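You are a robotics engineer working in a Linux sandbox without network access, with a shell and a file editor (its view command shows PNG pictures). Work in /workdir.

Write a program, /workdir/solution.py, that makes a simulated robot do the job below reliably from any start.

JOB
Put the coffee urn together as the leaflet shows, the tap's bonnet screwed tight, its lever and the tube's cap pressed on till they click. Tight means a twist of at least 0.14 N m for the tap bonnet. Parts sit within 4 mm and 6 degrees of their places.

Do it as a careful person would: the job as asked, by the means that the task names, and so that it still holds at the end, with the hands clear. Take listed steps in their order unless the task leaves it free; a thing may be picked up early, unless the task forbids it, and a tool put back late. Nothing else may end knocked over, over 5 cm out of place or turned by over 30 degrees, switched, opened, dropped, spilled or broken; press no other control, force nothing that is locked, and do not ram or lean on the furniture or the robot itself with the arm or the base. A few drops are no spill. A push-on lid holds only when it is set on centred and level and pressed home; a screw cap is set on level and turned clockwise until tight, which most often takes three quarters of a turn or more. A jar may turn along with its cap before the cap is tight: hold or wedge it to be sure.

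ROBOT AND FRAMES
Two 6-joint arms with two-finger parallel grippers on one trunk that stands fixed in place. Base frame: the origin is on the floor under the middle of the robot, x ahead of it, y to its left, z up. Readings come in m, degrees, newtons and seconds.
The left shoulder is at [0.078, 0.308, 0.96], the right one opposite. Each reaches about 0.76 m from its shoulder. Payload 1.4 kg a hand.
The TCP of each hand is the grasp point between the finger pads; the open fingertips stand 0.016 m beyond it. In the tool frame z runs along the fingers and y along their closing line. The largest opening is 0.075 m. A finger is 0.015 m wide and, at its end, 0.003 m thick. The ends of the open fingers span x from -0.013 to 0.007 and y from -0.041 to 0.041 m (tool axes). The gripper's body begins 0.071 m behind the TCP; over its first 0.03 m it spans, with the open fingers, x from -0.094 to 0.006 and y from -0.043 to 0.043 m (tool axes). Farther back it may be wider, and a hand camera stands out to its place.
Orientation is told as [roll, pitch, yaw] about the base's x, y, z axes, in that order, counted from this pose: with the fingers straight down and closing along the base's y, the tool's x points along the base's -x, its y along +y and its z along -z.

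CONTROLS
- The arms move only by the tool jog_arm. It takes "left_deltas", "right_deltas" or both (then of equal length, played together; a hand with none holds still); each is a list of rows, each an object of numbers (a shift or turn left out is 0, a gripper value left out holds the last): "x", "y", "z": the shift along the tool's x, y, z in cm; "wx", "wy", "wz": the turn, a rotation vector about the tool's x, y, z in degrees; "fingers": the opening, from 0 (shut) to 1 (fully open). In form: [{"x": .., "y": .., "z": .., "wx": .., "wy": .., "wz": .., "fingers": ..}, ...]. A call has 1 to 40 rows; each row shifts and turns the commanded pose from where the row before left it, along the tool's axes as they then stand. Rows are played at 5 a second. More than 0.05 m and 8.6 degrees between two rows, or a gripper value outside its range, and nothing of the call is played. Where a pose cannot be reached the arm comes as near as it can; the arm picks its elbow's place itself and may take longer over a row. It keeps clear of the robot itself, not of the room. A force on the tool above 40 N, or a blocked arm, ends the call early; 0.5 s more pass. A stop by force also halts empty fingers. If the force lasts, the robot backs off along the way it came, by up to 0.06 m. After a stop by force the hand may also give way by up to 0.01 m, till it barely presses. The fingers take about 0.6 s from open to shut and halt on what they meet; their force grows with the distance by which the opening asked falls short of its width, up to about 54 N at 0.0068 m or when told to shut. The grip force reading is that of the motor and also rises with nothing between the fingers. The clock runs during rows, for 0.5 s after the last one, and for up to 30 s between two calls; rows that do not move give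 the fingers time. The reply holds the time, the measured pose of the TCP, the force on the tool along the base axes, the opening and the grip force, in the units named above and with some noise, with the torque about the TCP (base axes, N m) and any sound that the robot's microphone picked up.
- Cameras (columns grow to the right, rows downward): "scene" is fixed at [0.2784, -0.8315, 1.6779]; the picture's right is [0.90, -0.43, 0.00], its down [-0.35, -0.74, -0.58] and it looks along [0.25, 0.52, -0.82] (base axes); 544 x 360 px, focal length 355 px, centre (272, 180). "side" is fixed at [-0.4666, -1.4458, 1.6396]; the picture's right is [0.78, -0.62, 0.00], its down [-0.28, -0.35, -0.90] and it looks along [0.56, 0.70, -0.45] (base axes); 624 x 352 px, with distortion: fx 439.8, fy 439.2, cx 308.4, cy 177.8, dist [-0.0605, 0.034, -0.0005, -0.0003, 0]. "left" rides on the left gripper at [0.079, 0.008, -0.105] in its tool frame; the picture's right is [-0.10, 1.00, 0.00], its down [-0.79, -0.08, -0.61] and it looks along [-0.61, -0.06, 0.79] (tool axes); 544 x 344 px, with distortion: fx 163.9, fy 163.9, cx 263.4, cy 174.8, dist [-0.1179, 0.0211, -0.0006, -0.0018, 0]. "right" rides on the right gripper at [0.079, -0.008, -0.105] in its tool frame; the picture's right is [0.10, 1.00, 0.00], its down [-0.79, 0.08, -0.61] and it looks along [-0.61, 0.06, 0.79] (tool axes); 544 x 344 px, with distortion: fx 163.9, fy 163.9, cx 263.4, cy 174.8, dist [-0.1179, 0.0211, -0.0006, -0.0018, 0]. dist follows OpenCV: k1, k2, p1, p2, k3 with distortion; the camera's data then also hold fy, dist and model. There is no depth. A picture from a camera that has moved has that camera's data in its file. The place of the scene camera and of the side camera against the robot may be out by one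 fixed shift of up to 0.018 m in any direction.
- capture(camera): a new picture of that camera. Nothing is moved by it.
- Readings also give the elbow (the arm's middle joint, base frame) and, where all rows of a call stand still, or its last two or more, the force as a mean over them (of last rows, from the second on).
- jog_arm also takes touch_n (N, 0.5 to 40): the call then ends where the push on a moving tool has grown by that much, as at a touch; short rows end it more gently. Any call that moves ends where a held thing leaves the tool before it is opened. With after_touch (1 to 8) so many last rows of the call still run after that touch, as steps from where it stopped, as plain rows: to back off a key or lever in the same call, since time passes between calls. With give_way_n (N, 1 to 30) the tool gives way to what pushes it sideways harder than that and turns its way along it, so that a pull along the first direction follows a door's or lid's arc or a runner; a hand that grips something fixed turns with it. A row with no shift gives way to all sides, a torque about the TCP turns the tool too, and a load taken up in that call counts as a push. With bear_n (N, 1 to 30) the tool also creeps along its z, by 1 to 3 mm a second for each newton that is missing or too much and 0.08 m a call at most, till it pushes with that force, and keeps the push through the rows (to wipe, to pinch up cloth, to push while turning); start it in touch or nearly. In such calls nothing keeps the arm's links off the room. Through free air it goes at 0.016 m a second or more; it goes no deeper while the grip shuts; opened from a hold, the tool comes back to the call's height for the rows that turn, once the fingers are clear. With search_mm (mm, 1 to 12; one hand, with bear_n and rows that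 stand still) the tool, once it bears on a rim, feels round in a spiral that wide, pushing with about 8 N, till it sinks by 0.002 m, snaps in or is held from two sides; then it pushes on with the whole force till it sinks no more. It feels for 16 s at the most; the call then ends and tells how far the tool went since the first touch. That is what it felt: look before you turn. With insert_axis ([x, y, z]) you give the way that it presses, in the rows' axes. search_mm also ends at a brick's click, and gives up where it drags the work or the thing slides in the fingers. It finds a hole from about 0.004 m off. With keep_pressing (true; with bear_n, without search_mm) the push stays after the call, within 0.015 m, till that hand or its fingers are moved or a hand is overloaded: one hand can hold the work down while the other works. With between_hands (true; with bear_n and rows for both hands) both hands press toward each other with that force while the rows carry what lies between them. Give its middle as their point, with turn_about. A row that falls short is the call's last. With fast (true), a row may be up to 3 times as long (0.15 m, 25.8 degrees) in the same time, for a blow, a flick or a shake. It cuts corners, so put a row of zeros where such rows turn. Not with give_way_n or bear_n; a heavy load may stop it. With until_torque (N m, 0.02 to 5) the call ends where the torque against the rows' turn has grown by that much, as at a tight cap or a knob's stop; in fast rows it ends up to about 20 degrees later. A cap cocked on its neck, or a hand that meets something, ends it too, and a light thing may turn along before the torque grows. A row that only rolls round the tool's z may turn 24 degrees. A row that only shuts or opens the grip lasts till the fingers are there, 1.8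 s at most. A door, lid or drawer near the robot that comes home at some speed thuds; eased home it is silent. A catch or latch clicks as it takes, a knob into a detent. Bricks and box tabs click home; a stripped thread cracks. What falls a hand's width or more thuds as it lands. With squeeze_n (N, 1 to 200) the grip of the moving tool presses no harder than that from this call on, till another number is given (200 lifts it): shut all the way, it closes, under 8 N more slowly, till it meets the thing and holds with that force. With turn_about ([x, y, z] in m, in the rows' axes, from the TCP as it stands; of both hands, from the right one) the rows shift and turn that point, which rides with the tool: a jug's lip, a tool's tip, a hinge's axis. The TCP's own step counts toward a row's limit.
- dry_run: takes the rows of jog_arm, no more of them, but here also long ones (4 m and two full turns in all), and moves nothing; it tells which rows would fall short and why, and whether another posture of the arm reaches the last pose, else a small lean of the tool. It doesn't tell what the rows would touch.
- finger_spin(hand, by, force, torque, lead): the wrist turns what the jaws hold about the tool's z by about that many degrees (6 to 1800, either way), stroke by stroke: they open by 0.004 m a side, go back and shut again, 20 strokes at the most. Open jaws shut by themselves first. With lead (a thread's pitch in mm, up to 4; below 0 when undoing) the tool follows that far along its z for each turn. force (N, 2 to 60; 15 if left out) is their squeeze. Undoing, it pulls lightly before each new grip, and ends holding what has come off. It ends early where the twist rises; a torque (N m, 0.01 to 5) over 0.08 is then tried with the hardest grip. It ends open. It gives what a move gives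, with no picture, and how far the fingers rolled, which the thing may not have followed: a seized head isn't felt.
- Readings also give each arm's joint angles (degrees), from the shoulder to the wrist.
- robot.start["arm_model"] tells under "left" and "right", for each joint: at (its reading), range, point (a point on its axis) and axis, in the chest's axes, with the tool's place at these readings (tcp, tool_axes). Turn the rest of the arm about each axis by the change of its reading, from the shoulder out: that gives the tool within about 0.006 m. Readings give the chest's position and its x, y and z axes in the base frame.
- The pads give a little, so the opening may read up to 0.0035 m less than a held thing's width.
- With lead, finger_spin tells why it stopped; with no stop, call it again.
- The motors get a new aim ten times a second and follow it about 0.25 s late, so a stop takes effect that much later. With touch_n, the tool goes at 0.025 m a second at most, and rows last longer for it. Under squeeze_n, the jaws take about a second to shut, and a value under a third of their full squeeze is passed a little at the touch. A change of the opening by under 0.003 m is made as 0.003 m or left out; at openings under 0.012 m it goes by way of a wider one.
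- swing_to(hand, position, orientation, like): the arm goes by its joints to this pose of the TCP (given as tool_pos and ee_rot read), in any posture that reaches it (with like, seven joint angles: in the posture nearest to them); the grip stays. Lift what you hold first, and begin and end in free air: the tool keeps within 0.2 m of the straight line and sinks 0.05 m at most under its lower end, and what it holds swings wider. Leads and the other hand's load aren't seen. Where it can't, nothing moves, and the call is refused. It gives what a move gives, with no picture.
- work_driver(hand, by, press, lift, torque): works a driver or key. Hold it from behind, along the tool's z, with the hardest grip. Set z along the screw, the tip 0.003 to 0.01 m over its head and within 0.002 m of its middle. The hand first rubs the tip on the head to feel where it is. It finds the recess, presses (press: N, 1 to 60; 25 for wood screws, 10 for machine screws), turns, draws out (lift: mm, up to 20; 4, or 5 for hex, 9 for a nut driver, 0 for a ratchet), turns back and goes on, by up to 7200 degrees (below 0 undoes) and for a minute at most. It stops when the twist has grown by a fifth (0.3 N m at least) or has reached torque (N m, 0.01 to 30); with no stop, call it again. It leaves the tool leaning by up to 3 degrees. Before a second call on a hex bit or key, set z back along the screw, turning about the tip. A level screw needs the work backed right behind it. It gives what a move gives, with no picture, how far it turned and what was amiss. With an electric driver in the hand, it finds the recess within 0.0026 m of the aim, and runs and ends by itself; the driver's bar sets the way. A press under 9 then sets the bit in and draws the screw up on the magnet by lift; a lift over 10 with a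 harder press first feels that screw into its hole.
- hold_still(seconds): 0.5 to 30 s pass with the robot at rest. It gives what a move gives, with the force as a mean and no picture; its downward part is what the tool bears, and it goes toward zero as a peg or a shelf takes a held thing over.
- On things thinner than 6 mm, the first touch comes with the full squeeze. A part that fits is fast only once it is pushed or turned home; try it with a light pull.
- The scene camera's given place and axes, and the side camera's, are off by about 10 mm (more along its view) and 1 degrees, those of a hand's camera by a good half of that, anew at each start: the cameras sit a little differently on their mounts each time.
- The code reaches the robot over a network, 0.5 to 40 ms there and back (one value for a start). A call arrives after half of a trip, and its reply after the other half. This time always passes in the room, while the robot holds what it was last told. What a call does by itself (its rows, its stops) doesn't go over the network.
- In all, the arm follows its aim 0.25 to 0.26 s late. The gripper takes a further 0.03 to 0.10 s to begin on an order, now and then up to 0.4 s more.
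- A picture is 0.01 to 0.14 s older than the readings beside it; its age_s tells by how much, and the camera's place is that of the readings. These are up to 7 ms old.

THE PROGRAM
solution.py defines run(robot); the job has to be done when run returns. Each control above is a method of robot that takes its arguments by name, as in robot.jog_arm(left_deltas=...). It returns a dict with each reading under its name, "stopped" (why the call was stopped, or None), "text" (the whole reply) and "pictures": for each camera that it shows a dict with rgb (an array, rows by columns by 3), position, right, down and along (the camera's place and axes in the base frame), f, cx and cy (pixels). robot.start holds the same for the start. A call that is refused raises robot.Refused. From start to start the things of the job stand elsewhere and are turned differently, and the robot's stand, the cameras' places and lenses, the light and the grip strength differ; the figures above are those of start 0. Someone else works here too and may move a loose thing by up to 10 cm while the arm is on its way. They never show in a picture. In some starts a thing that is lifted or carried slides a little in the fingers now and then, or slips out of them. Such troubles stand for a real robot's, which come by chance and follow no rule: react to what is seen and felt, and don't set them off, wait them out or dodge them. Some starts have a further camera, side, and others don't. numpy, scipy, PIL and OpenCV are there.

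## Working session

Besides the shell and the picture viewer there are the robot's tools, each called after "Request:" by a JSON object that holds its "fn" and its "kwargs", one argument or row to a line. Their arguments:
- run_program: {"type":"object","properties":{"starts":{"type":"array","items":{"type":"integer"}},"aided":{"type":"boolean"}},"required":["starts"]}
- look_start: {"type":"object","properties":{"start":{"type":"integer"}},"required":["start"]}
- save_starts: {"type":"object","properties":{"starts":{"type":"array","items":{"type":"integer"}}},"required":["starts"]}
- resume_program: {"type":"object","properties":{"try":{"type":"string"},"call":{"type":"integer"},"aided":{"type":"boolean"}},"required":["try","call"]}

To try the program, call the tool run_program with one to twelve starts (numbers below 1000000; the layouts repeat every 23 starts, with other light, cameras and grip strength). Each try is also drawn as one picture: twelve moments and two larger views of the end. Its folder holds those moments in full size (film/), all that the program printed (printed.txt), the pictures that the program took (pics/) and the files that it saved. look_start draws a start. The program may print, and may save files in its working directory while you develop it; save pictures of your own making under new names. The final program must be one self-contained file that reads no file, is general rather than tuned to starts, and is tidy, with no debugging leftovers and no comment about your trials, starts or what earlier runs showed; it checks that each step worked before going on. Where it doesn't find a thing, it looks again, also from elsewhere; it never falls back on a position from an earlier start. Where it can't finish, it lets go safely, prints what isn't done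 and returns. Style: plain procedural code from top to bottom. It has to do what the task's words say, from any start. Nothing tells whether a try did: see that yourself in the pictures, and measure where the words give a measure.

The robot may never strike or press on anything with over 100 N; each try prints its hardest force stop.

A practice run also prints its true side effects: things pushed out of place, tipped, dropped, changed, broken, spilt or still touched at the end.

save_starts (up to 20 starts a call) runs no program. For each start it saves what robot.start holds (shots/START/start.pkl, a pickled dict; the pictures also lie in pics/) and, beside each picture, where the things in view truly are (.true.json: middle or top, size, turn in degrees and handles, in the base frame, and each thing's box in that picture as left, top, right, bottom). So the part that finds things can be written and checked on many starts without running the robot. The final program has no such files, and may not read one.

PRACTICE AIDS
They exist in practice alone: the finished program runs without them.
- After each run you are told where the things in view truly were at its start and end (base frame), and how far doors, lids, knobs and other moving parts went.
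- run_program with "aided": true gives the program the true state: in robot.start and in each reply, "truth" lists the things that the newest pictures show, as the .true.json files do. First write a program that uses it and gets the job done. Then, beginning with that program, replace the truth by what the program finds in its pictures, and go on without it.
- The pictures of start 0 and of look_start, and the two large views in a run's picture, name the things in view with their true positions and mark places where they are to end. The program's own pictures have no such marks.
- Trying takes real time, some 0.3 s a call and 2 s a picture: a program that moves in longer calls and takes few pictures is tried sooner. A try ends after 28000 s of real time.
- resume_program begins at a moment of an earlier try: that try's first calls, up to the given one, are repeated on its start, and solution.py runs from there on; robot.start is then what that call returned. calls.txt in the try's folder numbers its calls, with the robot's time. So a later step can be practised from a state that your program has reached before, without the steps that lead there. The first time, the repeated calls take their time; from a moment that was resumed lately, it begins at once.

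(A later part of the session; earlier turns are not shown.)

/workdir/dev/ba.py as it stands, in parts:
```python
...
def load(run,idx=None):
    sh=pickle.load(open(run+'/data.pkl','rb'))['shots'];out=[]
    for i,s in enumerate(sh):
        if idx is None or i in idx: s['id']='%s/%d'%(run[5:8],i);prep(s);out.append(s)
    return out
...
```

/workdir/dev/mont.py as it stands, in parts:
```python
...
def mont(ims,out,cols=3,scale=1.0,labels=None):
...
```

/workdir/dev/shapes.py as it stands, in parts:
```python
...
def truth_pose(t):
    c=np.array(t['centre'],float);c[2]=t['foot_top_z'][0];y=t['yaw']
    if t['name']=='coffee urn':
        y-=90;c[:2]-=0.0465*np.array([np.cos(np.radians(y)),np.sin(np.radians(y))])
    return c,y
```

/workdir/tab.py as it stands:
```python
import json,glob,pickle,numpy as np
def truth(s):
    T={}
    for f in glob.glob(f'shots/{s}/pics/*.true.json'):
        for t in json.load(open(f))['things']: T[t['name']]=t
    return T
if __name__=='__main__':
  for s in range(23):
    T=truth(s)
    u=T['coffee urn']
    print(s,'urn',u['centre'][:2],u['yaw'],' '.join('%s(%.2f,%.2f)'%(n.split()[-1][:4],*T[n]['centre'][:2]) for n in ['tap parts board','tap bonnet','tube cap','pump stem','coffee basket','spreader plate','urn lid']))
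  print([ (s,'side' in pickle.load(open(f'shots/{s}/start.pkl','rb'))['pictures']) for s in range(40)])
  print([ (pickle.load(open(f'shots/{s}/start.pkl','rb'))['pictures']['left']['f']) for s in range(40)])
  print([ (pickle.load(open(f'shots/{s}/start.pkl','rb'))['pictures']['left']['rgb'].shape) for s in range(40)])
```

```bash
cd /workdir; cat dev/dv.py dev/cam.py dev/vis.py
```

```text
import numpy as np, pickle, time
from kin import *
np.set_printoptions(precision=4,suppress=True,linewidth=160)
CAMP={'left':np.array([0.0794,0.0068,-0.1034]),'right':np.array([0.08,-0.0067,-0.105])}
class Dev:
    def __init__(s,robot):
        s.r=robot;s.last=robot.start;s.log=[];s.n=0;s.truth={};s.shots=[]
        s._tr(robot.start)
        s.cmd={h:s.pose(h) for h in SIGN} if 'left_tool_pos' in robot.start else {}
    def _tr(s,r):
        t=r.get('truth')
        if t:
            for x in (t if isinstance(t,list) else t['things']): s.truth[x['name']]=x
    def call(s,name,**k):
        r=getattr(s.r,name)(**k);s.n+=1;s._tr(r)
        if 'left_tool_pos' in r: s.last=r
        s.log.append((s.n,name,k,{a:b for a,b in r.items() if a!='pictures'}))
        return r
    def pose(s,h): return np.array(s.last[h+'_tool_pos']),from_rpy(s.last[h+'_ee_rot'])
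    def q(s,h): return np.array(s.last[h+'_joint angles'])[[0,1,3,4,5,6]]
    def show(s,h,tag=''):
        r=s.last;p,R=s.pose(h);c=s.cmd[h]
        extra=[l for l in r['text'].split('\n') if not l.startswith(('left_','right_','chest','time','left joints','right joints'))]
        print(s.n,tag,'t',r['time'],'p',p,'err mm',((p-c[0])*1000).round(1),'rot',Rot.from_matrix(R@c[1].T).as_rotvec(degrees=True).round(1),'F',r.get(h+'_mean force',r[h+'_ft_force']),'T',r[h+'_torque'],'w',r[h+'_gripper_width'],r[h+'_gripper_force'],r['stopped'],extra)
    def swing(s,h,p,R):
        q=ik(h,np.array(p),R);k={}
        if q is not None: k['like']=[float(v) for v in np.insert(q,2,0)]
        r=s.call('swing_to',hand=h,position=[float(v) for v in p],orientation=[float(v) for v in rpy(R)],**k)
        s.cmd[h]=(np.array(p,float),R);return r
    def rows(s,h,p,R,step=0.04,turn=8):
        p0,R0=s.cmd[h];p=np.array(p,float)
        w=Rot.from_matrix(R0.T@R).as_rotvec(degrees=True)
        n=int(max(1,np.ceil(np.linalg.norm(p-p0)/step),np.ceil(np.linalg.norm(w)/turn)))
        out=[]
        for i in range(n):
            Ri=R0@Rot.from_rotvec(w*i/n,degrees=True).as_matrix()
            d=Ri.T@(p-p0)/n*100
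            out.append(dict(x=float(d[0]),y=float(d[1]),z=float(d[2]),wx=float(w[0]/n),wy=float(w[1]/n),wz=float(w[2]/n)))
        return out
    def go(s,h,p,R=None,step=0.04,turn=8,rest=0,fingers=None,**k):
        if R is None: R=s.cmd[h][1]
        rows=s.rows(h,p,R,step,turn)+[{}]*rest
        if fingers is not None: rows[0]=dict(rows[0],fingers=fingers)
        r=s.call('jog_arm',**{h+'_deltas':rows},**k)
        s.cmd[h]=(np.array(p,float),R) if not r['stopped'] else s.pose(h)
        return r
    def by(s,h,d,**k): return s.go(h,s.cmd[h][0]+np.array(d),**k)
    def grip(s,h,w,**k):
        return s.call('jog_arm',**{h+'_deltas':[{'fingers':float(np.clip(w/0.075,0,1))}]},**k)
    def shot(s,cam,tag=''):
        r=s.call('capture',camera=cam);p=dict(r['pictures'][cam])
        p.update(cam=cam,n=s.n,tag=tag,read={a:b for a,b in s.last.items() if a not in('pictures','truth','text','arm_model')},truth=dict(s.truth))
        s.shots.append(p);return p
    def save(s):
        pickle.dump(dict(log=s.log,shots=s.shots,start={k:v for k,v in s.r.start.items()}),open('data.pkl','wb'))
def urn_axis(t):
    a=np.radians(t['yaw']);d=np.array([np.sin(a),-np.cos(a),0])
    return np.array(t['centre'])-0.046*d,d
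def jrows(h,c,qs,step=0.045,turn=8.0):
    "rows through joint-space waypoints"
    p0,R0=c;q0=ik(h,p0,R0);poses=[]
    for q1 in qs:
        for n in range(1,200):
            P=[fk(h,q0+(q1-q0)*i/n) for i in range(n+1)]
            if all(np.linalg.norm(a[0]-b[0])<step and Rot.from_matrix(a[1].T@b[1]).magnitude()<np.radians(turn) for a,b in zip(P,P[1:])): break
        poses+=P[1:];q0=q1
    out=[]
    for p,R in poses:
        d=R0.T@(p-p0)*100;w=Rot.from_matrix(R0.T@R).as_rotvec(degrees=True)
        out.append(dict(zip(['x','y','z','wx','wy','wz'],map(float,np.r_[d,w]))));p0,R0=p,R
    return out
def jgo(D,h,p,R,rest=2,**k):
    p=np.array(p,float);m=margin(h,p,R)
    if m<0.5: print('UNREACHABLE',h,p,m,ik(h,p,R));return False
    pm,Rm=D.pose(h)
    if np.linalg.norm(pm-D.cmd[h][0])>0.004 or Rot.from_matrix(Rm@D.cmd[h][1].T).magnitude()>0.015: D.cmd[h]=(pm,Rm)
    rows=jrows(h,D.cmd[h],[ik(h,p,R)])+[{}]*rest
    while rows:
        r=D.call('jog_arm',**{h+'_deltas':rows[:40]},**k);rows=rows[40:]
        if r['stopped']: D.cmd[h]=D.pose(h);D.show(h,'STOP');return False
    D.cmd[h]=(p,R);return True
def look(D,h,p,R,tag=''):
    if jgo(D,h,p,R): D.shot(h,tag)
import numpy as np,cv2
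class Cam:
    def __init__(s,p,pos=None,R=None):
        s.rgb=p['rgb'];s.pos=np.array(p['position'],float) if pos is None else pos
        if R is None:
            R=np.c_[p['right'],p['down'],p['along']];u,_,v=np.linalg.svd(R);R=u@v
        s.R=R;s.f=np.array([p['f'],p.get('fy',p['f'])]);s.c=np.array([p['cx'],p['cy']]);s.d=np.array(p.get('dist',np.zeros(5)),float)
    def dist(s,xy):
        x,y=xy[...,0],xy[...,1];k1,k2,p1,p2,k3=s.d;r=x*x+y*y;g=1+r*(k1+r*(k2+r*k3))
        return np.stack([x*g+2*p1*x*y+p2*(r+2*x*x),y*g+p1*(r+2*y*y)+2*p2*x*y],-1)
    def px(s,P):
        c=(np.asarray(P,float)-s.pos)@s.R
        z=np.maximum(c[...,2:],1e-3)
        return s.dist(c[...,:2]/z)*s.f+s.c
    def ray(s,uv):
        t=(np.asarray(uv,float)-s.c)/s.f;xy=t.copy()
        for i in range(30): xy=xy+0.9*(t-s.dist(xy))
        d=np.concatenate([xy,np.ones_like(xy[...,:1])],-1)@s.R.T
        return d/np.linalg.norm(d,axis=-1,keepdims=True)
    def on(s,uv,z):
        d=s.ray(uv);return s.pos+d*((z-s.pos[2])/d[...,2:])
    def top(s,x0,x1,y0,y1,z,res):
        X,Y=np.meshgrid(np.arange(x1,x0,-res),np.arange(y1,y0,-res),indexing='ij')
        uv=s.px(np.stack([X,Y,0*X+z],-1)).astype(np.float32)
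        return cv2.remap(s.rgb,uv[...,0],uv[...,1],cv2.INTER_CUBIC)
"""dev version of the edge fitter, with free shape parameters"""
import numpy as np,cv2
from scipy.spatial.transform import Rotation as Rot
from kin import *
from cam import Cam
DARK,PALE,RED,BLUE,ANY=range(5)
CUEW=np.array([[1/3,1/3,1/3],[-1,0,0],[-1,1,0],[0,1.5,-1.5],[0,0,0]])
I3=np.eye(3)
def lathe(prof,cue=None,at=(0,0,0),rings=(),R=I3,skip=()):
    return dict(kind='lathe',prof=np.array(prof,float)/1000,cue=cue,at=np.array(at,float)/1000,R=R,rings=rings,skip=skip)
def cyl(r,z0,z1,**k): return lathe([(0,z0),(r,z0),(r,z1),(0,z1)],**k)
def rod(a,b,r,cue=None):
    a=np.array(a,float);d=np.array(b,float)-a;L=np.linalg.norm(d);d/=L
    x=np.cross(d,[0.3,0.5,0.81]);x/=np.linalg.norm(x)
    return cyl(r,0,L,cue=cue,at=a,R=np.c_[x,np.cross(d,x),d],skip=(1,2))
def box(hx,hy,z0,z1,cue=None,at=(0,0,0),top=False):
    return dict(kind='box',half=np.array([hx,hy,(z1-z0)/2])/1000,at=(np.array(at,float)+[0,0,(z0+z1)/2])/1000,R=I3,cue=cue,top=top)
def part_edges(s,eye,dens):
    "P,T,O,cue in the part's frame; dens = samples per metre (fixed for reproducibility)"
    out=[]
    if s['kind']=='box':
        h=s['half']
        for a in range(3):
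            b,c=(a+1)%3,(a+2)%3
            for sb in(-1,1):
                for sc in(-1,1):
                    fb,fc=sb*eye[b]>h[b],sc*eye[c]>h[c]
                    n=dens(2*h[a]);P=np.zeros((n,3));P[:,a]=h[a]*np.linspace(-.92,.92,n);P[:,b]=sb*h[b];P[:,c]=sc*h[c]
                    O=np.zeros(3);O[b]=sb;O[c]=sc;ok=fb!=fc;cue=s['cue']
                    if s['top'] and ((b==2 and sb>0) or (c==2 and sc>0)): O[2]=-0.5*(fb and fc);ok=True
                    elif s['top']: ok=False
                    out.append((P,I3[a]+0*P,O+0*P,np.full(n,cue),np.full(n,ok)))
        return out
    pr=s['prof'];d=np.diff(pr,axis=0);nn=np.c_[d[:,1],-d[:,0]]/np.linalg.norm(d,axis=1)[:,None]
    rho,th0=np.hypot(eye[0],eye[1]),np.arctan2(eye[1],eye[0])
    def ring(r,z,n2,cue,test):
        n=dens(2*np.pi*r);th=np.arange(n)*2*np.pi/n;u=np.c_[np.cos(th),np.sin(th),0*th]
        P=u*r+[0,0,z];f=lambda m:(m[0]*u+[0,0,m[1]])
        ok=np.ones(n,bool) if test is None else ((eye-P)*f(test[0])).sum(1)*((eye-P)*f(test[1])).sum(1)<0
        out.append((P,np.c_[-u[:,1],u[:,0],0*th],f(n2),np.full(n,cue),ok))
    for r,z,nr,nz,cue in s['rings']: ring(r/1000,z/1000,(nr,nz),cue,None)
    if s['cue'] is None: return out
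    for i in range(1,len(pr)-1):
        if i not in s['skip'] and d[i-1,0]*d[i,1]-d[i-1,1]*d[i,0]>0: ring(*pr[i],nn[i-1]+nn[i],s['cue'],(nn[i-1],nn[i]))
    for i in range(len(d)):
        if nn[i,0]<0.3 or -i in s['skip'] : continue
        c=(nn[i,0]*pr[i,0]-nn[i,1]*(eye[2]-pr[i,1]))/(nn[i,0]*max(rho,1e-6));n=dens(np.linalg.norm(d[i]))
        for sg in(-1,1):
            th=th0+sg*np.arccos(np.clip(c,-1,1));u=np.array([np.cos(th),np.sin(th),0]);k=pr[i]+d[i]*((np.arange(n)+.5)/n)[:,None]
            P=k[:,:1]*u+k[:,1:]*I3[2]
            out.append((P,d[i,0]*u+d[i,1]*I3[2]+0*P,nn[i,0]*u+nn[i,1]*I3[2]+0*P,np.full(n,s['cue']),np.full(n,abs(c)<1)))
    return out
def hidden(s,eye,P):
    "rays from eye to P (part frame) that meet the part before P"
    d=P-eye;L=np.linalg.norm(d,axis=1);end=1-0.0025/L
    if s['kind']=='box':
        d=np.where(np.abs(d)<1e-9,1e-9,d);a=(-s['half']-eye)/d;b=(s['half']-eye)/d
        t0,t1=np.minimum(a,b).max(1),np.maximum(a,b).min(1)
        return (t0<t1)&(t0<end)&(t1>0)
    pr=s['prof'];dp=np.diff(pr,axis=0);dz=np.where(np.abs(d[:,2:])<1e-6,1e-6,d[:,2:])
    t0=(pr[:-1,1]-eye[2])/dz;tk=dp[:,1]/dz
    ax,ay=eye[0]+t0*d[:,:1],eye[1]+t0*d[:,1:2];bx,by=tk*d[:,:1],tk*d[:,1:2]
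    A=bx*bx+by*by-dp[:,0]**2;B=ax*bx+ay*by-pr[:-1,0]*dp[:,0];C=ax*ax+ay*ay-pr[:-1,0]**2
    D=B*B-A*C;ok=D>0;D=np.sqrt(np.abs(D));A=np.where(np.abs(A)<1e-14,1e-14,A);hit=np.zeros(len(P),bool)
    for sg in(-1,1):
        k=(-B+sg*D)/A;t=t0+k*tk
        hit|=(ok&(k>=0)&(k<=1)&(t>0)&(t<end[:,None])).any(1)
    return hit
def edges(parts,pos,R,eye,counts=None,px=3.0,f=164):
    "all edge samples of a thing in the world frame"
    e=(eye-pos)@R;used=[];out=[];it=iter(counts) if counts is not None else None
    for j,s in enumerate(parts):
        el=(e-s['at'])@s['R'];dist=max(np.linalg.norm(el-[0,0,s['prof'][:,1].mean() if s['kind']=='lathe' else 0]),0.05)
        def dens(L):
            n=next(it) if it else int(np.clip(L*f/dist/px,2,90));used.append(n);return n
        if s['cue'] is None and not s.get('rings'): continue
        for P,T,O,c,ok in part_edges(s,el,dens):
            M=R@s['R'];out.append((P@M.T+R@s['at']+pos,T@M.T,O@M.T,c,ok,np.full(len(c),j)))
    return [np.concatenate(x) for x in zip(*out)],used
def visible(things,eye,P,O):
    Q=P+0.0004*O/np.linalg.norm(O,axis=1)[:,None];ok=np.ones(len(P),bool)
    for parts,pos,R in things:
        for s in parts:
            M=R@s['R'];o=R@s['at']+pos;ok[ok]=~hidden(s,(eye-o)@M,(Q[ok]-o)@M)
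    return ok
def hand_mask(cam,tool_p,tool_R,w,grow=5):
    m=np.zeros(cam.rgb.shape[:2],np.uint8)
    hulls=[[(x,s*y,z) for x,y,z in[(0.003,w/2,0.016),(-0.006,w/2,0.016),(0.003,w/2+0.003,0.016),(0.006,w/2+0.026,-0.058),(0.006,w/2,-0.062),(-0.06,w/2,-0.062),(0.006,w/2+0.026,-0.07)]] for s in(-1,1)]
    hulls.append([(x,y,z) for x in(-0.094,0.006) for y in(-0.043,0.043) for z in(-0.064,-0.105)])
    hulls.append([(x,y,z) for x in(-0.05,-0.015) for y in(-0.03,0.03) for z in(-0.1,-0.14)])
    for H in hulls:
        H=np.array(H);H=np.concatenate([np.linspace(a,b,4) for a in H for b in H])
        cv2.fillConvexPoly(m,cv2.convexHull(cam.px(H@tool_R.T+tool_p).astype(np.int32)),1)
    return cv2.dilate(m,np.ones((2*grow+1,)*2,np.uint8))
def normals(cam,P,T,O):
    uv=cam.px(P);t=cam.px(P+1e-4*T/np.linalg.norm(T,axis=1)[:,None])-uv;n=np.c_[t[:,1],-t[:,0]];n/=np.linalg.norm(n,axis=1)[:,None]+1e-12
    n*=np.sign(((cam.px(P+1e-4*O)-uv)*n).sum(1))[:,None];return uv,n
def inview(cam,P,uv,mask):
    c=(P-cam.pos)@cam.R;h,w=cam.rgb.shape[:2]
    ok=(c[:,2]>0.02)&(np.hypot(c[:,0],c[:,1])<2.3*c[:,2])&(uv[:,0]>4)&(uv[:,0]<w-5)&(uv[:,1]>4)&(uv[:,1]<h-5)
    if mask is not None: ok[ok]=mask[uv[ok,1].astype(int),uv[ok,0].astype(int)]==0
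    return ok
def measure(img,uv,n,cue,reach):
    s=np.arange(-reach-1.5,reach+1.6,0.5);t=np.c_[-n[:,1],n[:,0]];prof=0
    for k in(-1,0,1):
        g=((uv+k*t)[:,None]+s[None,:,None]*n[:,None]).astype(np.float32)
        prof=prof+cv2.remap(img,g[...,0],g[...,1],cv2.INTER_CUBIC,borderMode=cv2.BORDER_REPLICATE)/3
    d=prof[:,2:]-prof[:,:-2];s=s[1:-1]
    a=np.where((cue==ANY)[:,None],np.linalg.norm(d,axis=2)/1.7,(d*CUEW[cue][:,None]).sum(2))/(prof.mean((1,2))[:,None]+30)
    pk=(a[:,1:-1]>=a[:,2:])&(a[:,1:-1]>a[:,:-2])
    sc=np.where(pk,np.minimum(a[:,1:-1],0.25)**0.7*np.exp(-0.5*(s[1:-1]/(0.8*reach))**2),0) if False else np.where(pk,np.clip(a[:,1:-1],0,0.25)**0.7*np.exp(-0.5*(s[1:-1]/(0.8*reach))**2),0)
    j=sc.argmax(1)+1;i=np.arange(len(j));l,m,r=a[i,j-1],a[i,j],a[i,j+1]
    off=s[j]+0.25*(l-r)/np.minimum(l-2*m+r,-1e-9)
    return np.where(sc.max(1)>0,off,0),np.where(sc.max(1)>0,m,0)
```

```bash
cd /workdir; cat dev/shapes.py dev/ba.py dev/mont.py; cat solution.py
```

```text
from vis import *
S=dict(band_r=86,band_h=40,wall_r=85,rim_r=90,rim_in=84,rim_z=260,tap_x=169,tap_r=16,tap_z0=70,tap_z1=110,spout_r=7,spout_z=42,bore=12,
 br_x=75,br_y=85,ring_r=11,ring_z0=222,ring_z1=248,sock_z0=50,sock_z1=75,sock_r=11,h_y=127,h_x=35,h_z=215,h_r=6,
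 board_h=22,cup_r=10.5,cup_z=16,pl_r=4,pl_h=54,boss_r=10.5,boss_h=18,pad_x=11,pad_y=6,tube_r=6,spring_r=8,
 bon_r=21,bon_h=18,cap_r=15,cap_h=25,foot_r=27.5,foot_h=6,rod_r=4,wash_r=12,wash_z=120,bask_r=70,bask_in=67.5,bask_h=70,bt_r=7,bt_h=70,bt_in=4.5,
 spr_r=72,spr_h=2,hub_r=14,hub_in=9,lid_r=94,lid_z=8,knob_r=16,knob_z0=38,neck_r=9,dome_z=26)
def shapes(S):
    g=type('S',(),S)
    br=(g.br_x,g.br_y,0)
    urn=[cyl(g.band_r,0,g.band_h,cue=DARK,rings=[(g.band_r,g.band_h,0,1,DARK)],skip=(2,)),
         lathe([(0,g.band_h),(g.wall_r,g.band_h),(g.wall_r,g.rim_z-4),(g.rim_r,g.rim_z-3),(g.rim_r,g.rim_z-1),(g.rim_in,g.rim_z),(g.rim_in,50),(0,50)],rings=[(g.rim_r,g.rim_z-2,1,0,ANY)]),
         lathe([(0,g.spout_z),(g.spout_r,g.spout_z),(g.spout_r+1,g.tap_z0-7),(g.tap_r,g.tap_z0),(g.tap_r,g.tap_z1),(g.bore,g.tap_z1),(g.bore,g.tap_z0+4),(0,g.tap_z0+4)],DARK,at=(g.tap_x,0,0),skip=(5,),rings=[(g.bore,g.tap_z1,1,0,DARK)]),
         rod((84,0,82),(g.tap_x-10,0,82),8),
         cyl(g.ring_r,g.ring_z0,g.ring_z1,cue=ANY,at=br),cyl(g.sock_r,g.sock_z0,g.sock_z1,cue=ANY,at=br)]
    for s in(-1,1):
        urn+=[rod((-g.h_x+4,s*g.h_y,g.h_z),(g.h_x-4,s*g.h_y,g.h_z),g.h_r,DARK)]+[rod((k*g.h_x,s*85,g.h_z),(k*g.h_x,s*(g.h_y-4),g.h_z),g.h_r,DARK) for k in(-1,1)]
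    return {'coffee urn':urn,
     'tap parts board':[box(110,25,0,g.board_h,PALE,top=True)],
     'tap plunger':[lathe([(0,0),(8,0),(g.cup_r,5),(g.cup_r,g.cup_z),(0,g.cup_z)],RED,skip=(1,2)),cyl(g.pl_r,g.cup_z,g.pl_h,cue=ANY,skip=(1,))],
     'tap spring':[cyl(g.spring_r,0,16,cue=DARK)],
     'tap lever':[cyl(g.boss_r,0,g.boss_h,cue=RED),box(g.pad_x,g.pad_y,g.boss_h,52,RED)],
     'sight tube':[cyl(g.tube_r,0,175,cue=BLUE)],
     'tap bonnet':[cyl(g.bon_r,0,g.bon_h,cue=DARK)],
     'tube cap':[cyl(g.cap_r,0,g.cap_h,cue=DARK)],
     'pump stem':[cyl(g.foot_r,0,g.foot_h,rings=[(g.foot_r,g.foot_h,1,0,PALE)]),cyl(g.rod_r,g.foot_h,190,cue=ANY,skip=(1,)),cyl(g.wash_r,g.wash_z-3,g.wash_z,rings=[(g.wash_r,g.wash_z,1,0,ANY)])],
     'coffee basket':[lathe([(0,0),(g.bask_r,0),(g.bask_r,g.bask_h),(g.bask_in,g.bask_h),(g.bask_in,3),(0,3)],rings=[(g.bask_r,g.bask_h,1,0,PALE)]),cyl(g.bt_r,3,g.bt_h,rings=[(g.bt_in,g.bt_h,1,0,DARK)])],
     'spreader plate':[cyl(g.spr_r,0,g.spr_h,rings=[(g.spr_r,g.spr_h,1,0,PALE)]),cyl(g.hub_r,g.spr_h,16,rings=[(g.hub_in,16,1,0,DARK)])],
     'urn lid':[lathe([(0,0),(80,0),(80,g.lid_z-1),(g.lid_r,g.lid_z-1),(g.lid_r,g.lid_z),(50,g.dome_z-5),(0,g.dome_z)],rings=[(g.lid_r,g.lid_z,1,0,ANY)]),cyl(g.neck_r,g.dome_z,g.knob_z0),cyl(g.knob_r,g.knob_z0,48,cue=DARK)]}
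def truth_pose(t):
    c=np.array(t['centre'],float);c[2]=t['foot_top_z'][0];y=t['yaw']
    if t['name']=='coffee urn':
        y-=90;c[:2]-=0.0465*np.array([np.cos(np.radians(y)),np.sin(np.radians(y))])
    return c,y
import pickle,sys,itertools;sys.path.insert(0,'/workdir/dev')
from shapes import *
from mont import mont
def prep(s):
    s['C0']=Cam(s);s['img']=cv2.GaussianBlur(s['rgb'].astype(np.float32),(0,0),0.6);s['x']=np.zeros(6);s['mask']=None
    if s['cam'] in SIGN:
        h=s['cam'];r=s['read'];s['mask']=hand_mask(s['C0'],np.array(r[h+'_tool_pos']),from_rpy(r[h+'_ee_rot']),r[h+'_gripper_width'],8)
    s['poses']={n:truth_pose(t) for n,t in s['truth'].items() if n!='leaflet'}
def cam_of(s,x=None):
    x=s['x'] if x is None else x
    return Cam(s,s['C0'].pos+x[:3],Rot.from_rotvec(x[3:]).as_matrix()@s['C0'].R)
def samples(s,SH,only=None):
    C=cam_of(s);things={n:(SH[n],p,rz(y)) for n,(p,y) in s['poses'].items()};out={}
    for n,(parts,p,R) in things.items():
        if only and n not in only: continue
        (P,T,O,cue,ok,j),cnt=edges(parts,p,R,C.pos,f=C.f[0]);uv,nr=normals(C,P,T,O);ok&=inview(C,P,uv,s['mask'])
        ok[ok]=visible(things.values(),C.pos,P[ok],O[ok])
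        if ok.sum(): out[n]=dict(P=P[ok],uv=uv[ok],n=nr[ok],cue=cue[ok],ok=ok,cnt=cnt,j=j[ok])
    return out
def coarse(s,SH,rng=7,st=1.):
    M=samples(s,SH)
    if not M: return
    P,n,cue=[np.concatenate([m[k] for m in M.values()]) for k in('P','n','cue')]
    w=np.concatenate([np.full(len(m['P']),len(m['P'])**-0.5) for m in M.values()])
    g=cv2.GaussianBlur(s['img'],(0,0),1.5);g/=cv2.GaussianBlur(g.mean(2),(0,0),4)[...,None]+30
    gx,gy=cv2.Sobel(g,-1,1,0)/8,cv2.Sobel(g,-1,0,1)/8;C=cam_of(s)
    G=np.array(list(itertools.product(np.arange(-rng,rng+.1,st),repeat=3)));sc=[]
    for ch in np.array_split(G,10):
        Rm=Rot.from_rotvec(ch,degrees=True).as_matrix();Q=np.einsum('nj,kji->kni',P-C.pos,Rm)+C.pos;uv=C.px(Q).astype(np.float32)
        d=cv2.remap(gx,uv[...,0],uv[...,1],1)*n[:,:1]+cv2.remap(gy,uv[...,0],uv[...,1],1)*n[:,1:]
        a=np.where(cue==ANY,np.abs(d).mean(2)*0.5,(d*CUEW[cue]).sum(2));sc.append(np.clip(a,-0.02,0.08)@w)
    b=G[np.concatenate(sc).argmax()];s['x'][3:]=(Rot.from_rotvec(b,degrees=True)*Rot.from_rotvec(s['x'][3:])).as_rotvec()
def meas(s,SH,reach):
    M=samples(s,SH)
    for m in M.values():
        m['off'],m['a']=measure(s['img'],m['uv'],m['n'],m['cue'],reach);m['q']=m['uv']+m['off'][:,None]*m['n'];m['w']=np.clip((m['a']-0.03)/0.08,0,1)
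    return M
def camjac(s,P,n):
    J=[];u0=cam_of(s).px(P)
    for k in range(6):
        x=s['x'].copy();x[k]+=1e-5;J.append(((cam_of(s,x).px(P)-u0)*n).sum(1)/1e-5)
    return np.array(J).T,u0
def fit_cam(s,SH,reaches=(6,4,3,2)):
    for reach in reaches:
        M=meas(s,SH,reach)
        if not M: return
        P,n,q,w=[np.concatenate([m[k] for m in M.values()]) for k in('P','n','q','w')]
        for it in range(4):
            J,u=camjac(s,P,n);r=((q-u)*n).sum(1);W=w/(1+(r/(reach/3))**2);L=np.diag(1/np.array([.01]*3+[.06]*3)**2)
            H=(J.T*W)@J+L;s['x']+=np.linalg.solve(H,(J.T*W)@r-L@s['x'])
    s['H']=H;s['rms']=np.sqrt((W*r*r).sum()/W.sum());s['nin']=W.sum()
def draw(s,SH,k=1.5,crop=None):
    im=cv2.resize(np.clip((s['rgb']/255.)**0.75*255,0,255).astype(np.uint8),None,fx=k,fy=k,interpolation=cv2.INTER_CUBIC)
    for m in samples(s,SH).values():
        for u in m['uv']: cv2.circle(im,tuple(((u+.5)*k*16-8).astype(int)),12,(255,0,255),-1,cv2.LINE_AA,4)
    return im
def load(run,idx=None):
    sh=pickle.load(open(run+'/data.pkl','rb'))['shots'];out=[]
    for i,s in enumerate(sh):
        if idx is None or i in idx: s['id']='%s/%d'%(run[5:8],i);prep(s);out.append(s)
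    return out
if __name__=='__main__':
    SH=shapes(S);L=load('runs/006_start21',[5,6,7,9,12,16])
    for s in L: coarse(s,SH);fit_cam(s,SH);print(s['id'],(s['x'][:3]*1000).round(1),np.degrees(s['x'][3:]).round(1),s['rms'],s['nin'])
    mont([draw(s,SH) for s in L],'pics/a.png',2)
import sys,pickle,cv2,numpy as np
def mont(ims,out,cols=3,scale=1.0,labels=None):
    ims=[cv2.resize(i,None,fx=scale,fy=scale,interpolation=cv2.INTER_CUBIC) if scale!=1 else i.copy() for i in ims]
    h=max(i.shape[0] for i in ims);w=max(i.shape[1] for i in ims);rows=(len(ims)+cols-1)//cols
    W=np.zeros((h*rows,w*cols,3),np.uint8)
    for k,i in enumerate(ims):
        if i.ndim==2: i=np.dstack([i]*3)
        i=np.ascontiguousarray(i)
        if labels: cv2.putText(i,str(labels[k]),(3,14),cv2.FONT_HERSHEY_SIMPLEX,0.5,(255,255,0),1)
        W[k//cols*h:k//cols*h+i.shape[0],k%cols*w:k%cols*w+i.shape[1]]=i
    cv2.imwrite(out,W[...,::-1])
if __name__=='__main__':
    d=pickle.load(open(sys.argv[1]+'/data.pkl','rb'))
    sel=eval('np.r_[%s]'%sys.argv[2]);cols=int(sys.argv[3]);sc=float(sys.argv[4])
    S=[d['shots'][i] for i in sel if i<len(d['shots'])]
    crop=eval(sys.argv[5]) if len(sys.argv)>5 else (0,0,9999,9999)
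    mont([s['rgb'][crop[1]:crop[3],crop[0]:crop[2]] for s in S],'/workdir/pics/a.png',cols,sc,['%d n%d %s'%(i,s['n'],s['tag']) for i,s in zip(sel,S)])
import sys; sys.path.insert(0,'/workdir/dev')
from dv import *
def run(robot):
    D=Dev(robot)
    try: main(D)
    finally: D.save()
def main(D):
    jgo(D,'right',[0.25,-0.14,1.10],tool(90,45))
    jgo(D,'right',[0.25,-0.10,1.12],tool(90,30))
    for yaw in (0,-90,50,-140):
        jgo(D,'left',[0.28,0.08,1.0],tool(yaw));D.shot('right','hand%d'%yaw)
    D.grip('left',0);D.shot('right','shut');D.shot('left','shut')
    jgo(D,'left',[0.28,0.08,1.0],tool(0));D.shot('right','shut')
    D.grip('left',0.03);D.shot('left','30')
    D.grip('right',0);D.shot('right','shut')
    D.grip('right',0.03);D.shot('right','30')
    jgo(D,'left',[0.3,0.45,1.0],tool(0))
    jgo(D,'left',[0.55,0.55,0.9],tool(30,50))
    jgo(D,'left',[0.62,0.62,0.83],tool(30,75))
    for i in range(8):
        D.by('left',[0,0,-0.005],rest=2);D.show('left','camz %.4f'%(D.pose('left')[0]+D.pose('left')[1]@CAMP['left'])[2])
    D.shot('scene');D.shot('side');D.shot('left')
    D.by('left',[0,0,0.1])
```

View /workdir/start0/pics/000_scene.png

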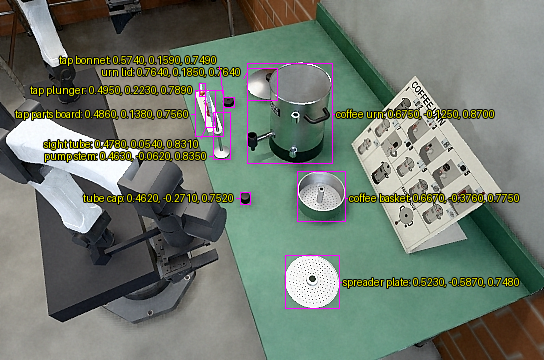

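```bash
cd /workdir; python3 tab.py | head -60; python3 dev/mont.py runs/006_start21 5,6,7,9,12,16 2 1.5
```

```text
0 urn [0.675, -0.125] -89.0 boar(0.49,0.14) bonn(0.57,0.16) cap(0.46,-0.27) stem(0.46,-0.06) bask(0.67,-0.38) plat(0.52,-0.59) lid(0.76,0.18)
1 urn [0.681, 0.04] 173.0 boar(0.44,0.28) bonn(0.43,-0.03) cap(0.37,-0.24) stem(0.60,-0.17) bask(0.69,-0.36) plat(0.49,-0.39) lid(0.65,0.39)
2 urn [0.633, 0.112] -84.0 boar(0.42,0.26) bonn(0.45,0.44) cap(0.43,0.00) stem(0.41,-0.38) bask(0.61,-0.17) plat(0.56,-0.38) lid(0.68,0.41)
3 urn [0.634, -0.005] -96.0 boar(0.39,0.20) bonn(0.36,-0.16) cap(0.48,-0.17) stem(0.34,-0.27) bask(0.58,-0.28) plat(0.44,-0.52) lid(0.73,0.27)
4 urn [0.637, 0.149] 96.0 boar(0.40,0.31) bonn(0.42,0.54) cap(0.47,-0.05) stem(0.43,-0.19) bask(0.61,-0.10) plat(0.59,-0.33) lid(0.60,0.41)
5 urn [0.665, 0.141] 178.0 boar(0.35,0.33) bonn(0.43,0.25) cap(0.38,0.00) stem(0.42,0.14) bask(0.60,-0.12) plat(0.53,-0.34) lid(0.62,0.47)
6 urn [0.701, -0.04] -166.0 boar(0.43,0.19) bonn(0.47,-0.13) cap(0.42,-0.04) stem(0.45,-0.23) bask(0.63,-0.33) plat(0.47,-0.53) lid(0.67,0.29)
7 urn [0.607, 0.006] -87.0 boar(0.43,0.35) bonn(0.53,0.20) cap(0.40,0.07) stem(0.52,-0.21) bask(0.70,-0.26) plat(0.56,-0.47) lid(0.63,0.41)
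8 urn [0.627, 0.124] -177.0 boar(0.35,0.27) bonn(0.43,0.36) cap(0.40,0.09) stem(0.49,-0.18) bask(0.66,-0.18) plat(0.46,-0.36) lid(0.61,0.44)
9 urn [0.644, -0.012] -15.0 boar(0.42,0.29) bonn(0.43,-0.11) cap(0.49,-0.23) stem(0.34,-0.24) bask(0.65,-0.38) plat(0.41,-0.50) lid(0.71,0.32)
10 urn [0.662, -0.1] -94.0 boar(0.46,0.11) bonn(0.49,0.30) cap(0.41,-0.13) stem(0.39,-0.27) bask(0.57,-0.33) plat(0.50,-0.54) lid(0.72,0.23)
11 urn [0.664, -0.117] -91.0 boar(0.46,0.21) bonn(0.46,-0.08) cap(0.53,-0.45) stem(0.43,-0.27) bask(0.68,-0.36) plat(0.53,-0.60) lid(0.78,0.19)
12 urn [0.709, 0.136] -48.0 boar(0.46,0.26) bonn(0.48,0.50) cap(0.46,-0.15) stem(0.48,-0.02) bask(0.69,-0.20) plat(0.52,-0.30) lid(0.71,0.54)
13 urn [0.56, 0.549] 145.0 boar(0.13,0.50) bonn(0.18,0.56) cap(0.26,0.48) stem(0.37,0.36) bask(0.51,0.20) plat(0.68,0.03) lid(0.34,0.78)
14 urn [0.745, 0.12] 10.0 boar(0.48,0.29) bonn(0.45,0.11) cap(0.42,0.03) stem(0.48,-0.18) bask(0.68,-0.23) plat(0.45,-0.35) lid(0.74,0.44)
15 urn [0.702, -0.042] 92.0 boar(0.49,0.23) bonn(0.49,-0.12) cap(0.50,-0.04) stem(0.47,-0.32) bask(0.69,-0.33) plat(0.55,-0.52) lid(0.75,0.23)
16 urn [0.63, -0.061] -88.0 boar(0.42,0.24) bonn(0.41,-0.04) cap(0.38,-0.21) stem(0.46,-0.34) bask(0.58,-0.34) plat(0.47,-0.58) lid(0.66,0.27)
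17 urn [0.692, -0.068] 72.0 boar(0.47,0.24) bonn(0.46,0.09) cap(0.42,-0.10) stem(0.45,-0.32) bask(0.65,-0.33) plat(0.51,-0.51) lid(0.65,0.22)
18 urn [0.599, 0.055] -97.0 boar(0.40,0.31) bonn(0.50,0.38) cap(0.39,-0.04) stem(0.60,-0.38) bask(0.62,-0.21) plat(0.43,-0.22) lid(0.71,0.36)
19 urn [0.765, 0.002] -176.0 boar(0.46,0.26) bonn(0.49,0.07) cap(0.44,-0.19) stem(0.52,-0.10) bask(0.75,-0.24) plat(0.54,-0.53) lid(0.68,0.38)
20 urn [0.686, -0.051] -2.0 boar(0.43,0.22) bonn(0.37,0.07) cap(0.48,-0.20) stem(0.41,-0.27) bask(0.62,-0.30) plat(0.56,-0.52) lid(0.69,0.30)
21 urn [0.583, -0.102] -83.0 boar(0.37,0.17) bonn(0.46,0.36) cap(0.37,-0.11) stem(0.34,-0.27) bask(0.60,-0.37) plat(0.43,-0.54) lid(0.65,0.17)
22 urn [0.608, -0.077] -82.0 boar(0.41,0.21) bonn(0.37,-0.24) cap(0.48,-0.32) stem(0.32,-0.37) bask(0.60,-0.33) plat(0.47,-0.60) lid(0.80,0.22)
[(0, True), (1, True), (2, True), (3, True), (4, True), (5, True), (6, True), (7, True), (8, True), (9, True), (10, True), (11, True), (12, True), (13, True), (14, True), (15, True), (16, True), (17, True), (18, True), (19, True), (20, True), (21, True), (22, True), (23, True), (24, True), (25, True), (26, True), (27, True), (28, True), (29, True), (30, True), (31, True), (32, True), (33, True), (34, True), (35, True), (36, True), (37, True), (38, True), (39, True)]
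[163.9, 163.9, 163.9, 163.9, 163.9, 163.9, 163.9, 163.9, 163.9, 163.9, 163.9, 163.9, 163.9, 163.9, 163.9, 163.9, 163.9, 163.9, 163.9, 163.9, 163.9, 163.9, 163.9, 163.9, 163.9, 163.9, 163.9, 163.9, 163.9, 163.9, 163.9, 163.9, 163.9, 163.9, 163.9, 163.9, 163.9, 163.9, 163.9, 163.9]
[(344, 544, 3), (344, 544, 3), (344, 544, 3), (344, 544, 3), (344, 544, 3), (344, 544, 3), (344, 544, 3), (344, 544, 3), (344, 544, 3), (344, 544, 3), (344, 544, 3), (344, 544, 3), (344, 544, 3), (344, 544, 3), (344, 544, 3), (344, 544, 3), (344, 544, 3), (344, 544, 3), (344, 544, 3), (344, 544, 3), (344, 544, 3), (344, 544, 3), (344, 544, 3), (344, 544, 3), (344, 544, 3), (344, 544, 3), (344, 544, 3), (344, 544, 3), (344, 544, 3), (344, 544, 3), (344, 544, 3), (344, 544, 3), (344, 544, 3), (344, 544, 3), (344, 544, 3), (344, 544, 3), (344, 544, 3), (344, 544, 3), (344, 544, 3), (344, 544, 3)]
```

View /workdir/pics/a.png

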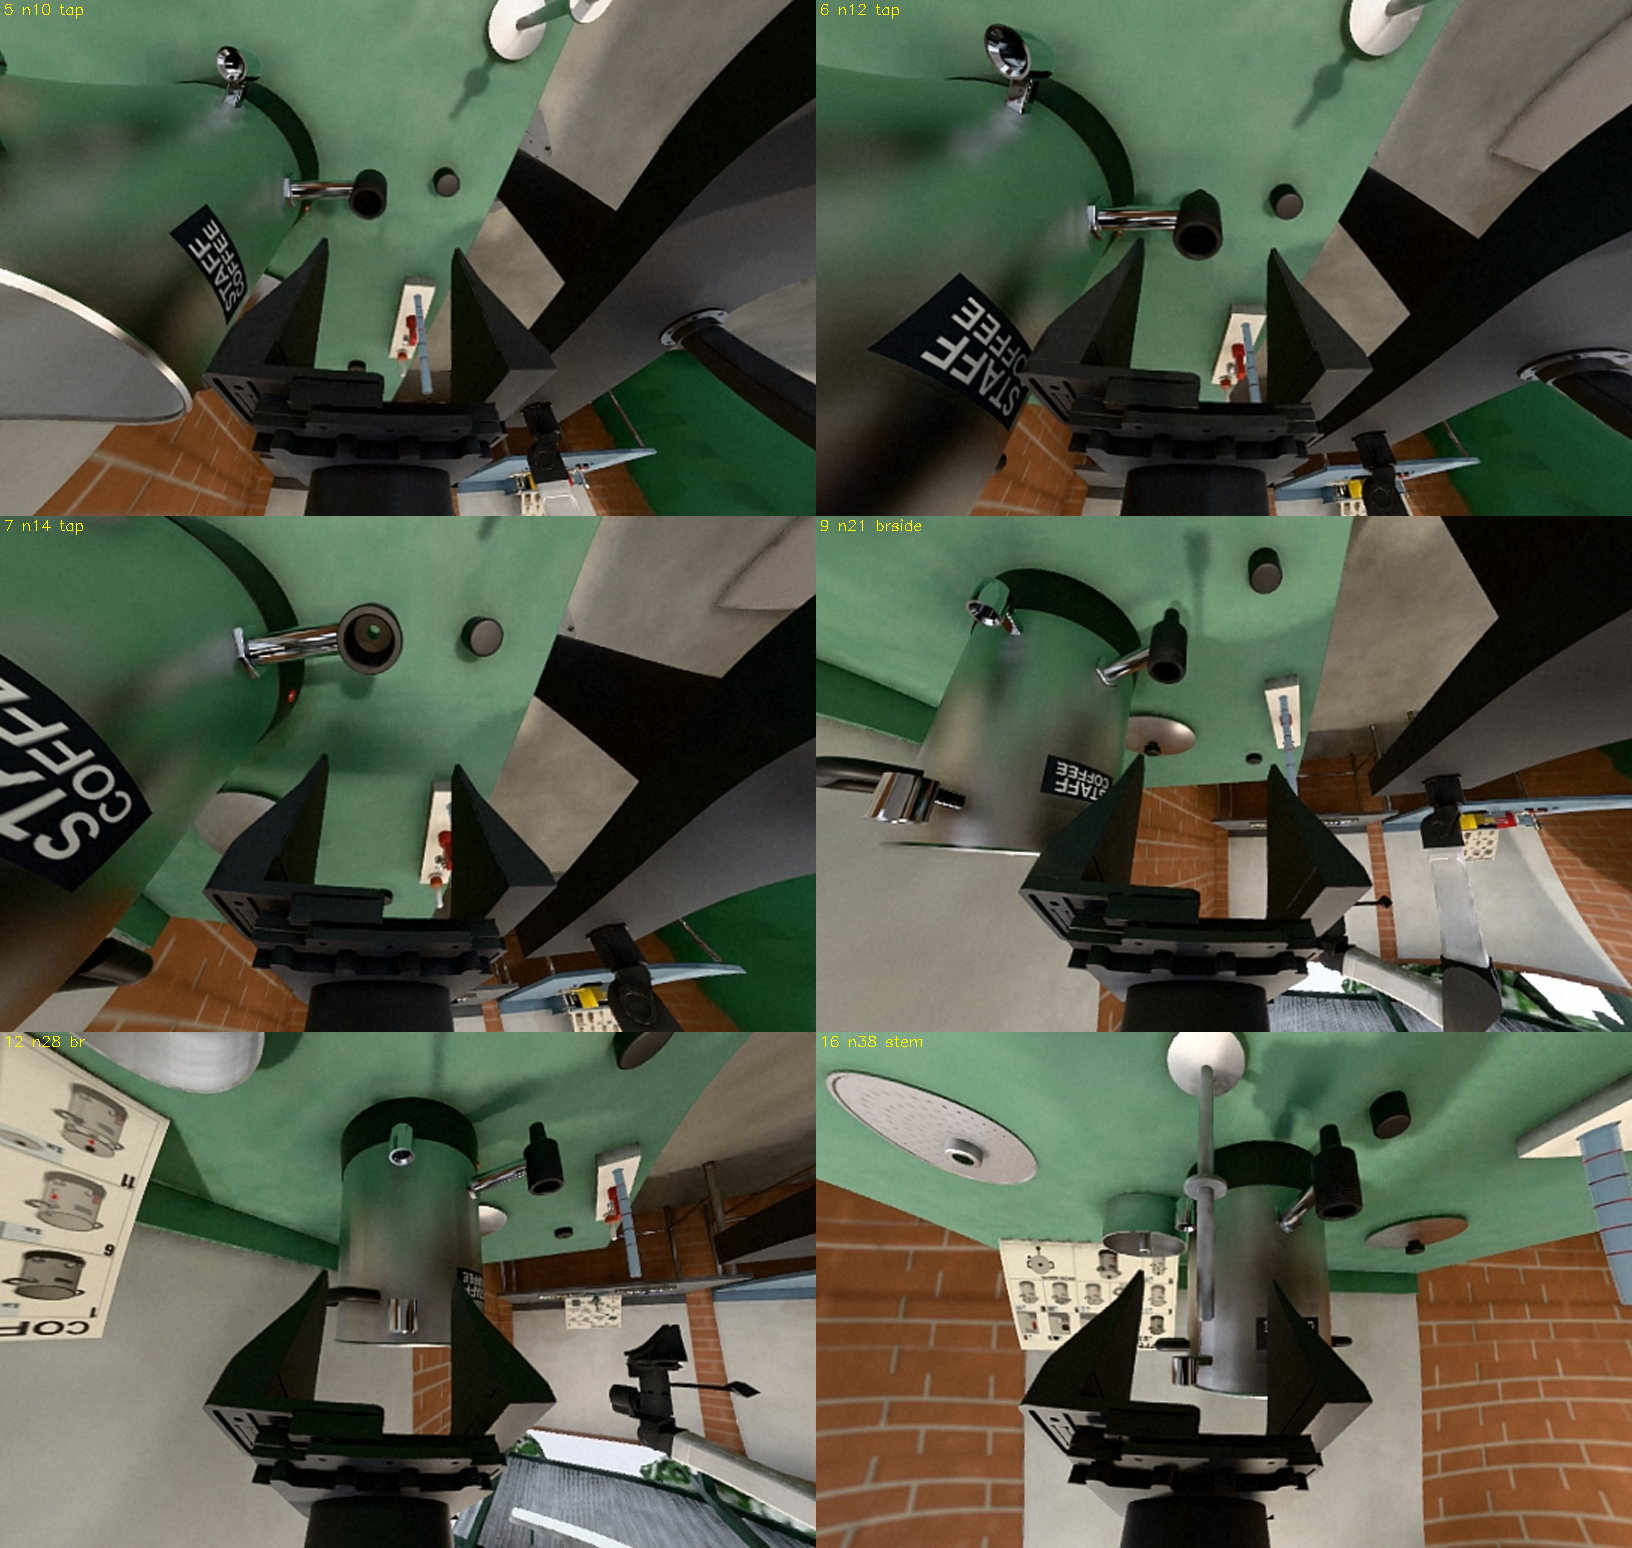

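```bash
cd /workdir; cat tab.py | head -20; cat > dev/lay.py <<'E'
import sys;sys.path[:0]=['/workdir/dev','/workdir']
import json,glob,numpy as np,cv2
from shapes import truth_pose
from mont import mont
def truth(s):
    T={}
    for f in glob.glob(f'/workdir/shots/{s}/**/*.true.json',recursive=True):
        d=json.load(open(f))
        for t in (d if isinstance(d,list) else d['things']): T[t['name']]=t
    return T
if __name__=='__main__':
  ims=[]
  for s in range(23):
    T=truth(s);im=np.full((230,400,3),255,np.uint8);k=260
    P=lambda p:(int(210-p[1]*k),int(290-p[0]*k))
    for h in(-.3,.3):
        for r in(.52,.7): cv2.circle(im,P((.06,h)),int(r*k),(220,220,220),1,16)
    for n,t in T.items():
        c,y=truth_pose(t);d=np.array([np.cos(np.radians(y)),np.sin(np.radians(y)),0]);e=np.array([-d[1],d[0],0])
        if n=='coffee urn':
            cv2.circle(im,P(c),int(.092*k),(0,0,0),2,16);cv2.line(im,P(c),P(c+d*.185),(0,0,0),3,16);cv2.line(im,P(c-e*.133),P(c+e*.133),(120,120,120),1,16);cv2.circle(im,P(c+.072*d+.097*e),3,(0,0,255),-1)
        elif n in('leaflet','tap parts board'):
            a,b=np.array(t['size'][:2])/2;cv2.polylines(im,[np.array([P(c+i*a*d+j*b*e) for i,j in[(1,1),(1,-1),(-1,-1),(-1,1)]])],True,(150,100,0),1,16)
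            if n=='leaflet' and s<3: print(t)
        else: cv2.circle(im,P(c),int(t['size'][0]/2*k),{'pump stem':(255,0,0),'tap bonnet':(0,150,0),'tube cap':(200,0,200)}.get(n,(0,100,200)),1,16)
    cv2.putText(im,str(s),(3,20),0,.6,(0,0,0),2);cv2.rectangle(im,(0,0),(399,229),(0,0,0));ims.append(im)
  mont(ims,'/workdir/pics/a.png',4)
E
python3 dev/lay.py
```

```text
import json,glob,pickle,numpy as np
def truth(s):
    T={}
    for f in glob.glob(f'shots/{s}/pics/*.true.json'):
        for t in json.load(open(f))['things']: T[t['name']]=t
    return T
if __name__=='__main__':
  for s in range(23):
    T=truth(s)
    u=T['coffee urn']
    print(s,'urn',u['centre'][:2],u['yaw'],' '.join('%s(%.2f,%.2f)'%(n.split()[-1][:4],*T[n]['centre'][:2]) for n in ['tap parts board','tap bonnet','tube cap','pump stem','coffee basket','spreader plate','urn lid']))
  print([ (s,'side' in pickle.load(open(f'shots/{s}/start.pkl','rb'))['pictures']) for s in range(40)])
  print([ (pickle.load(open(f'shots/{s}/start.pkl','rb'))['pictures']['left']['f']) for s in range(40)])
  print([ (pickle.load(open(f'shots/{s}/start.pkl','rb'))['pictures']['left']['rgb'].shape) for s in range(40)])
```

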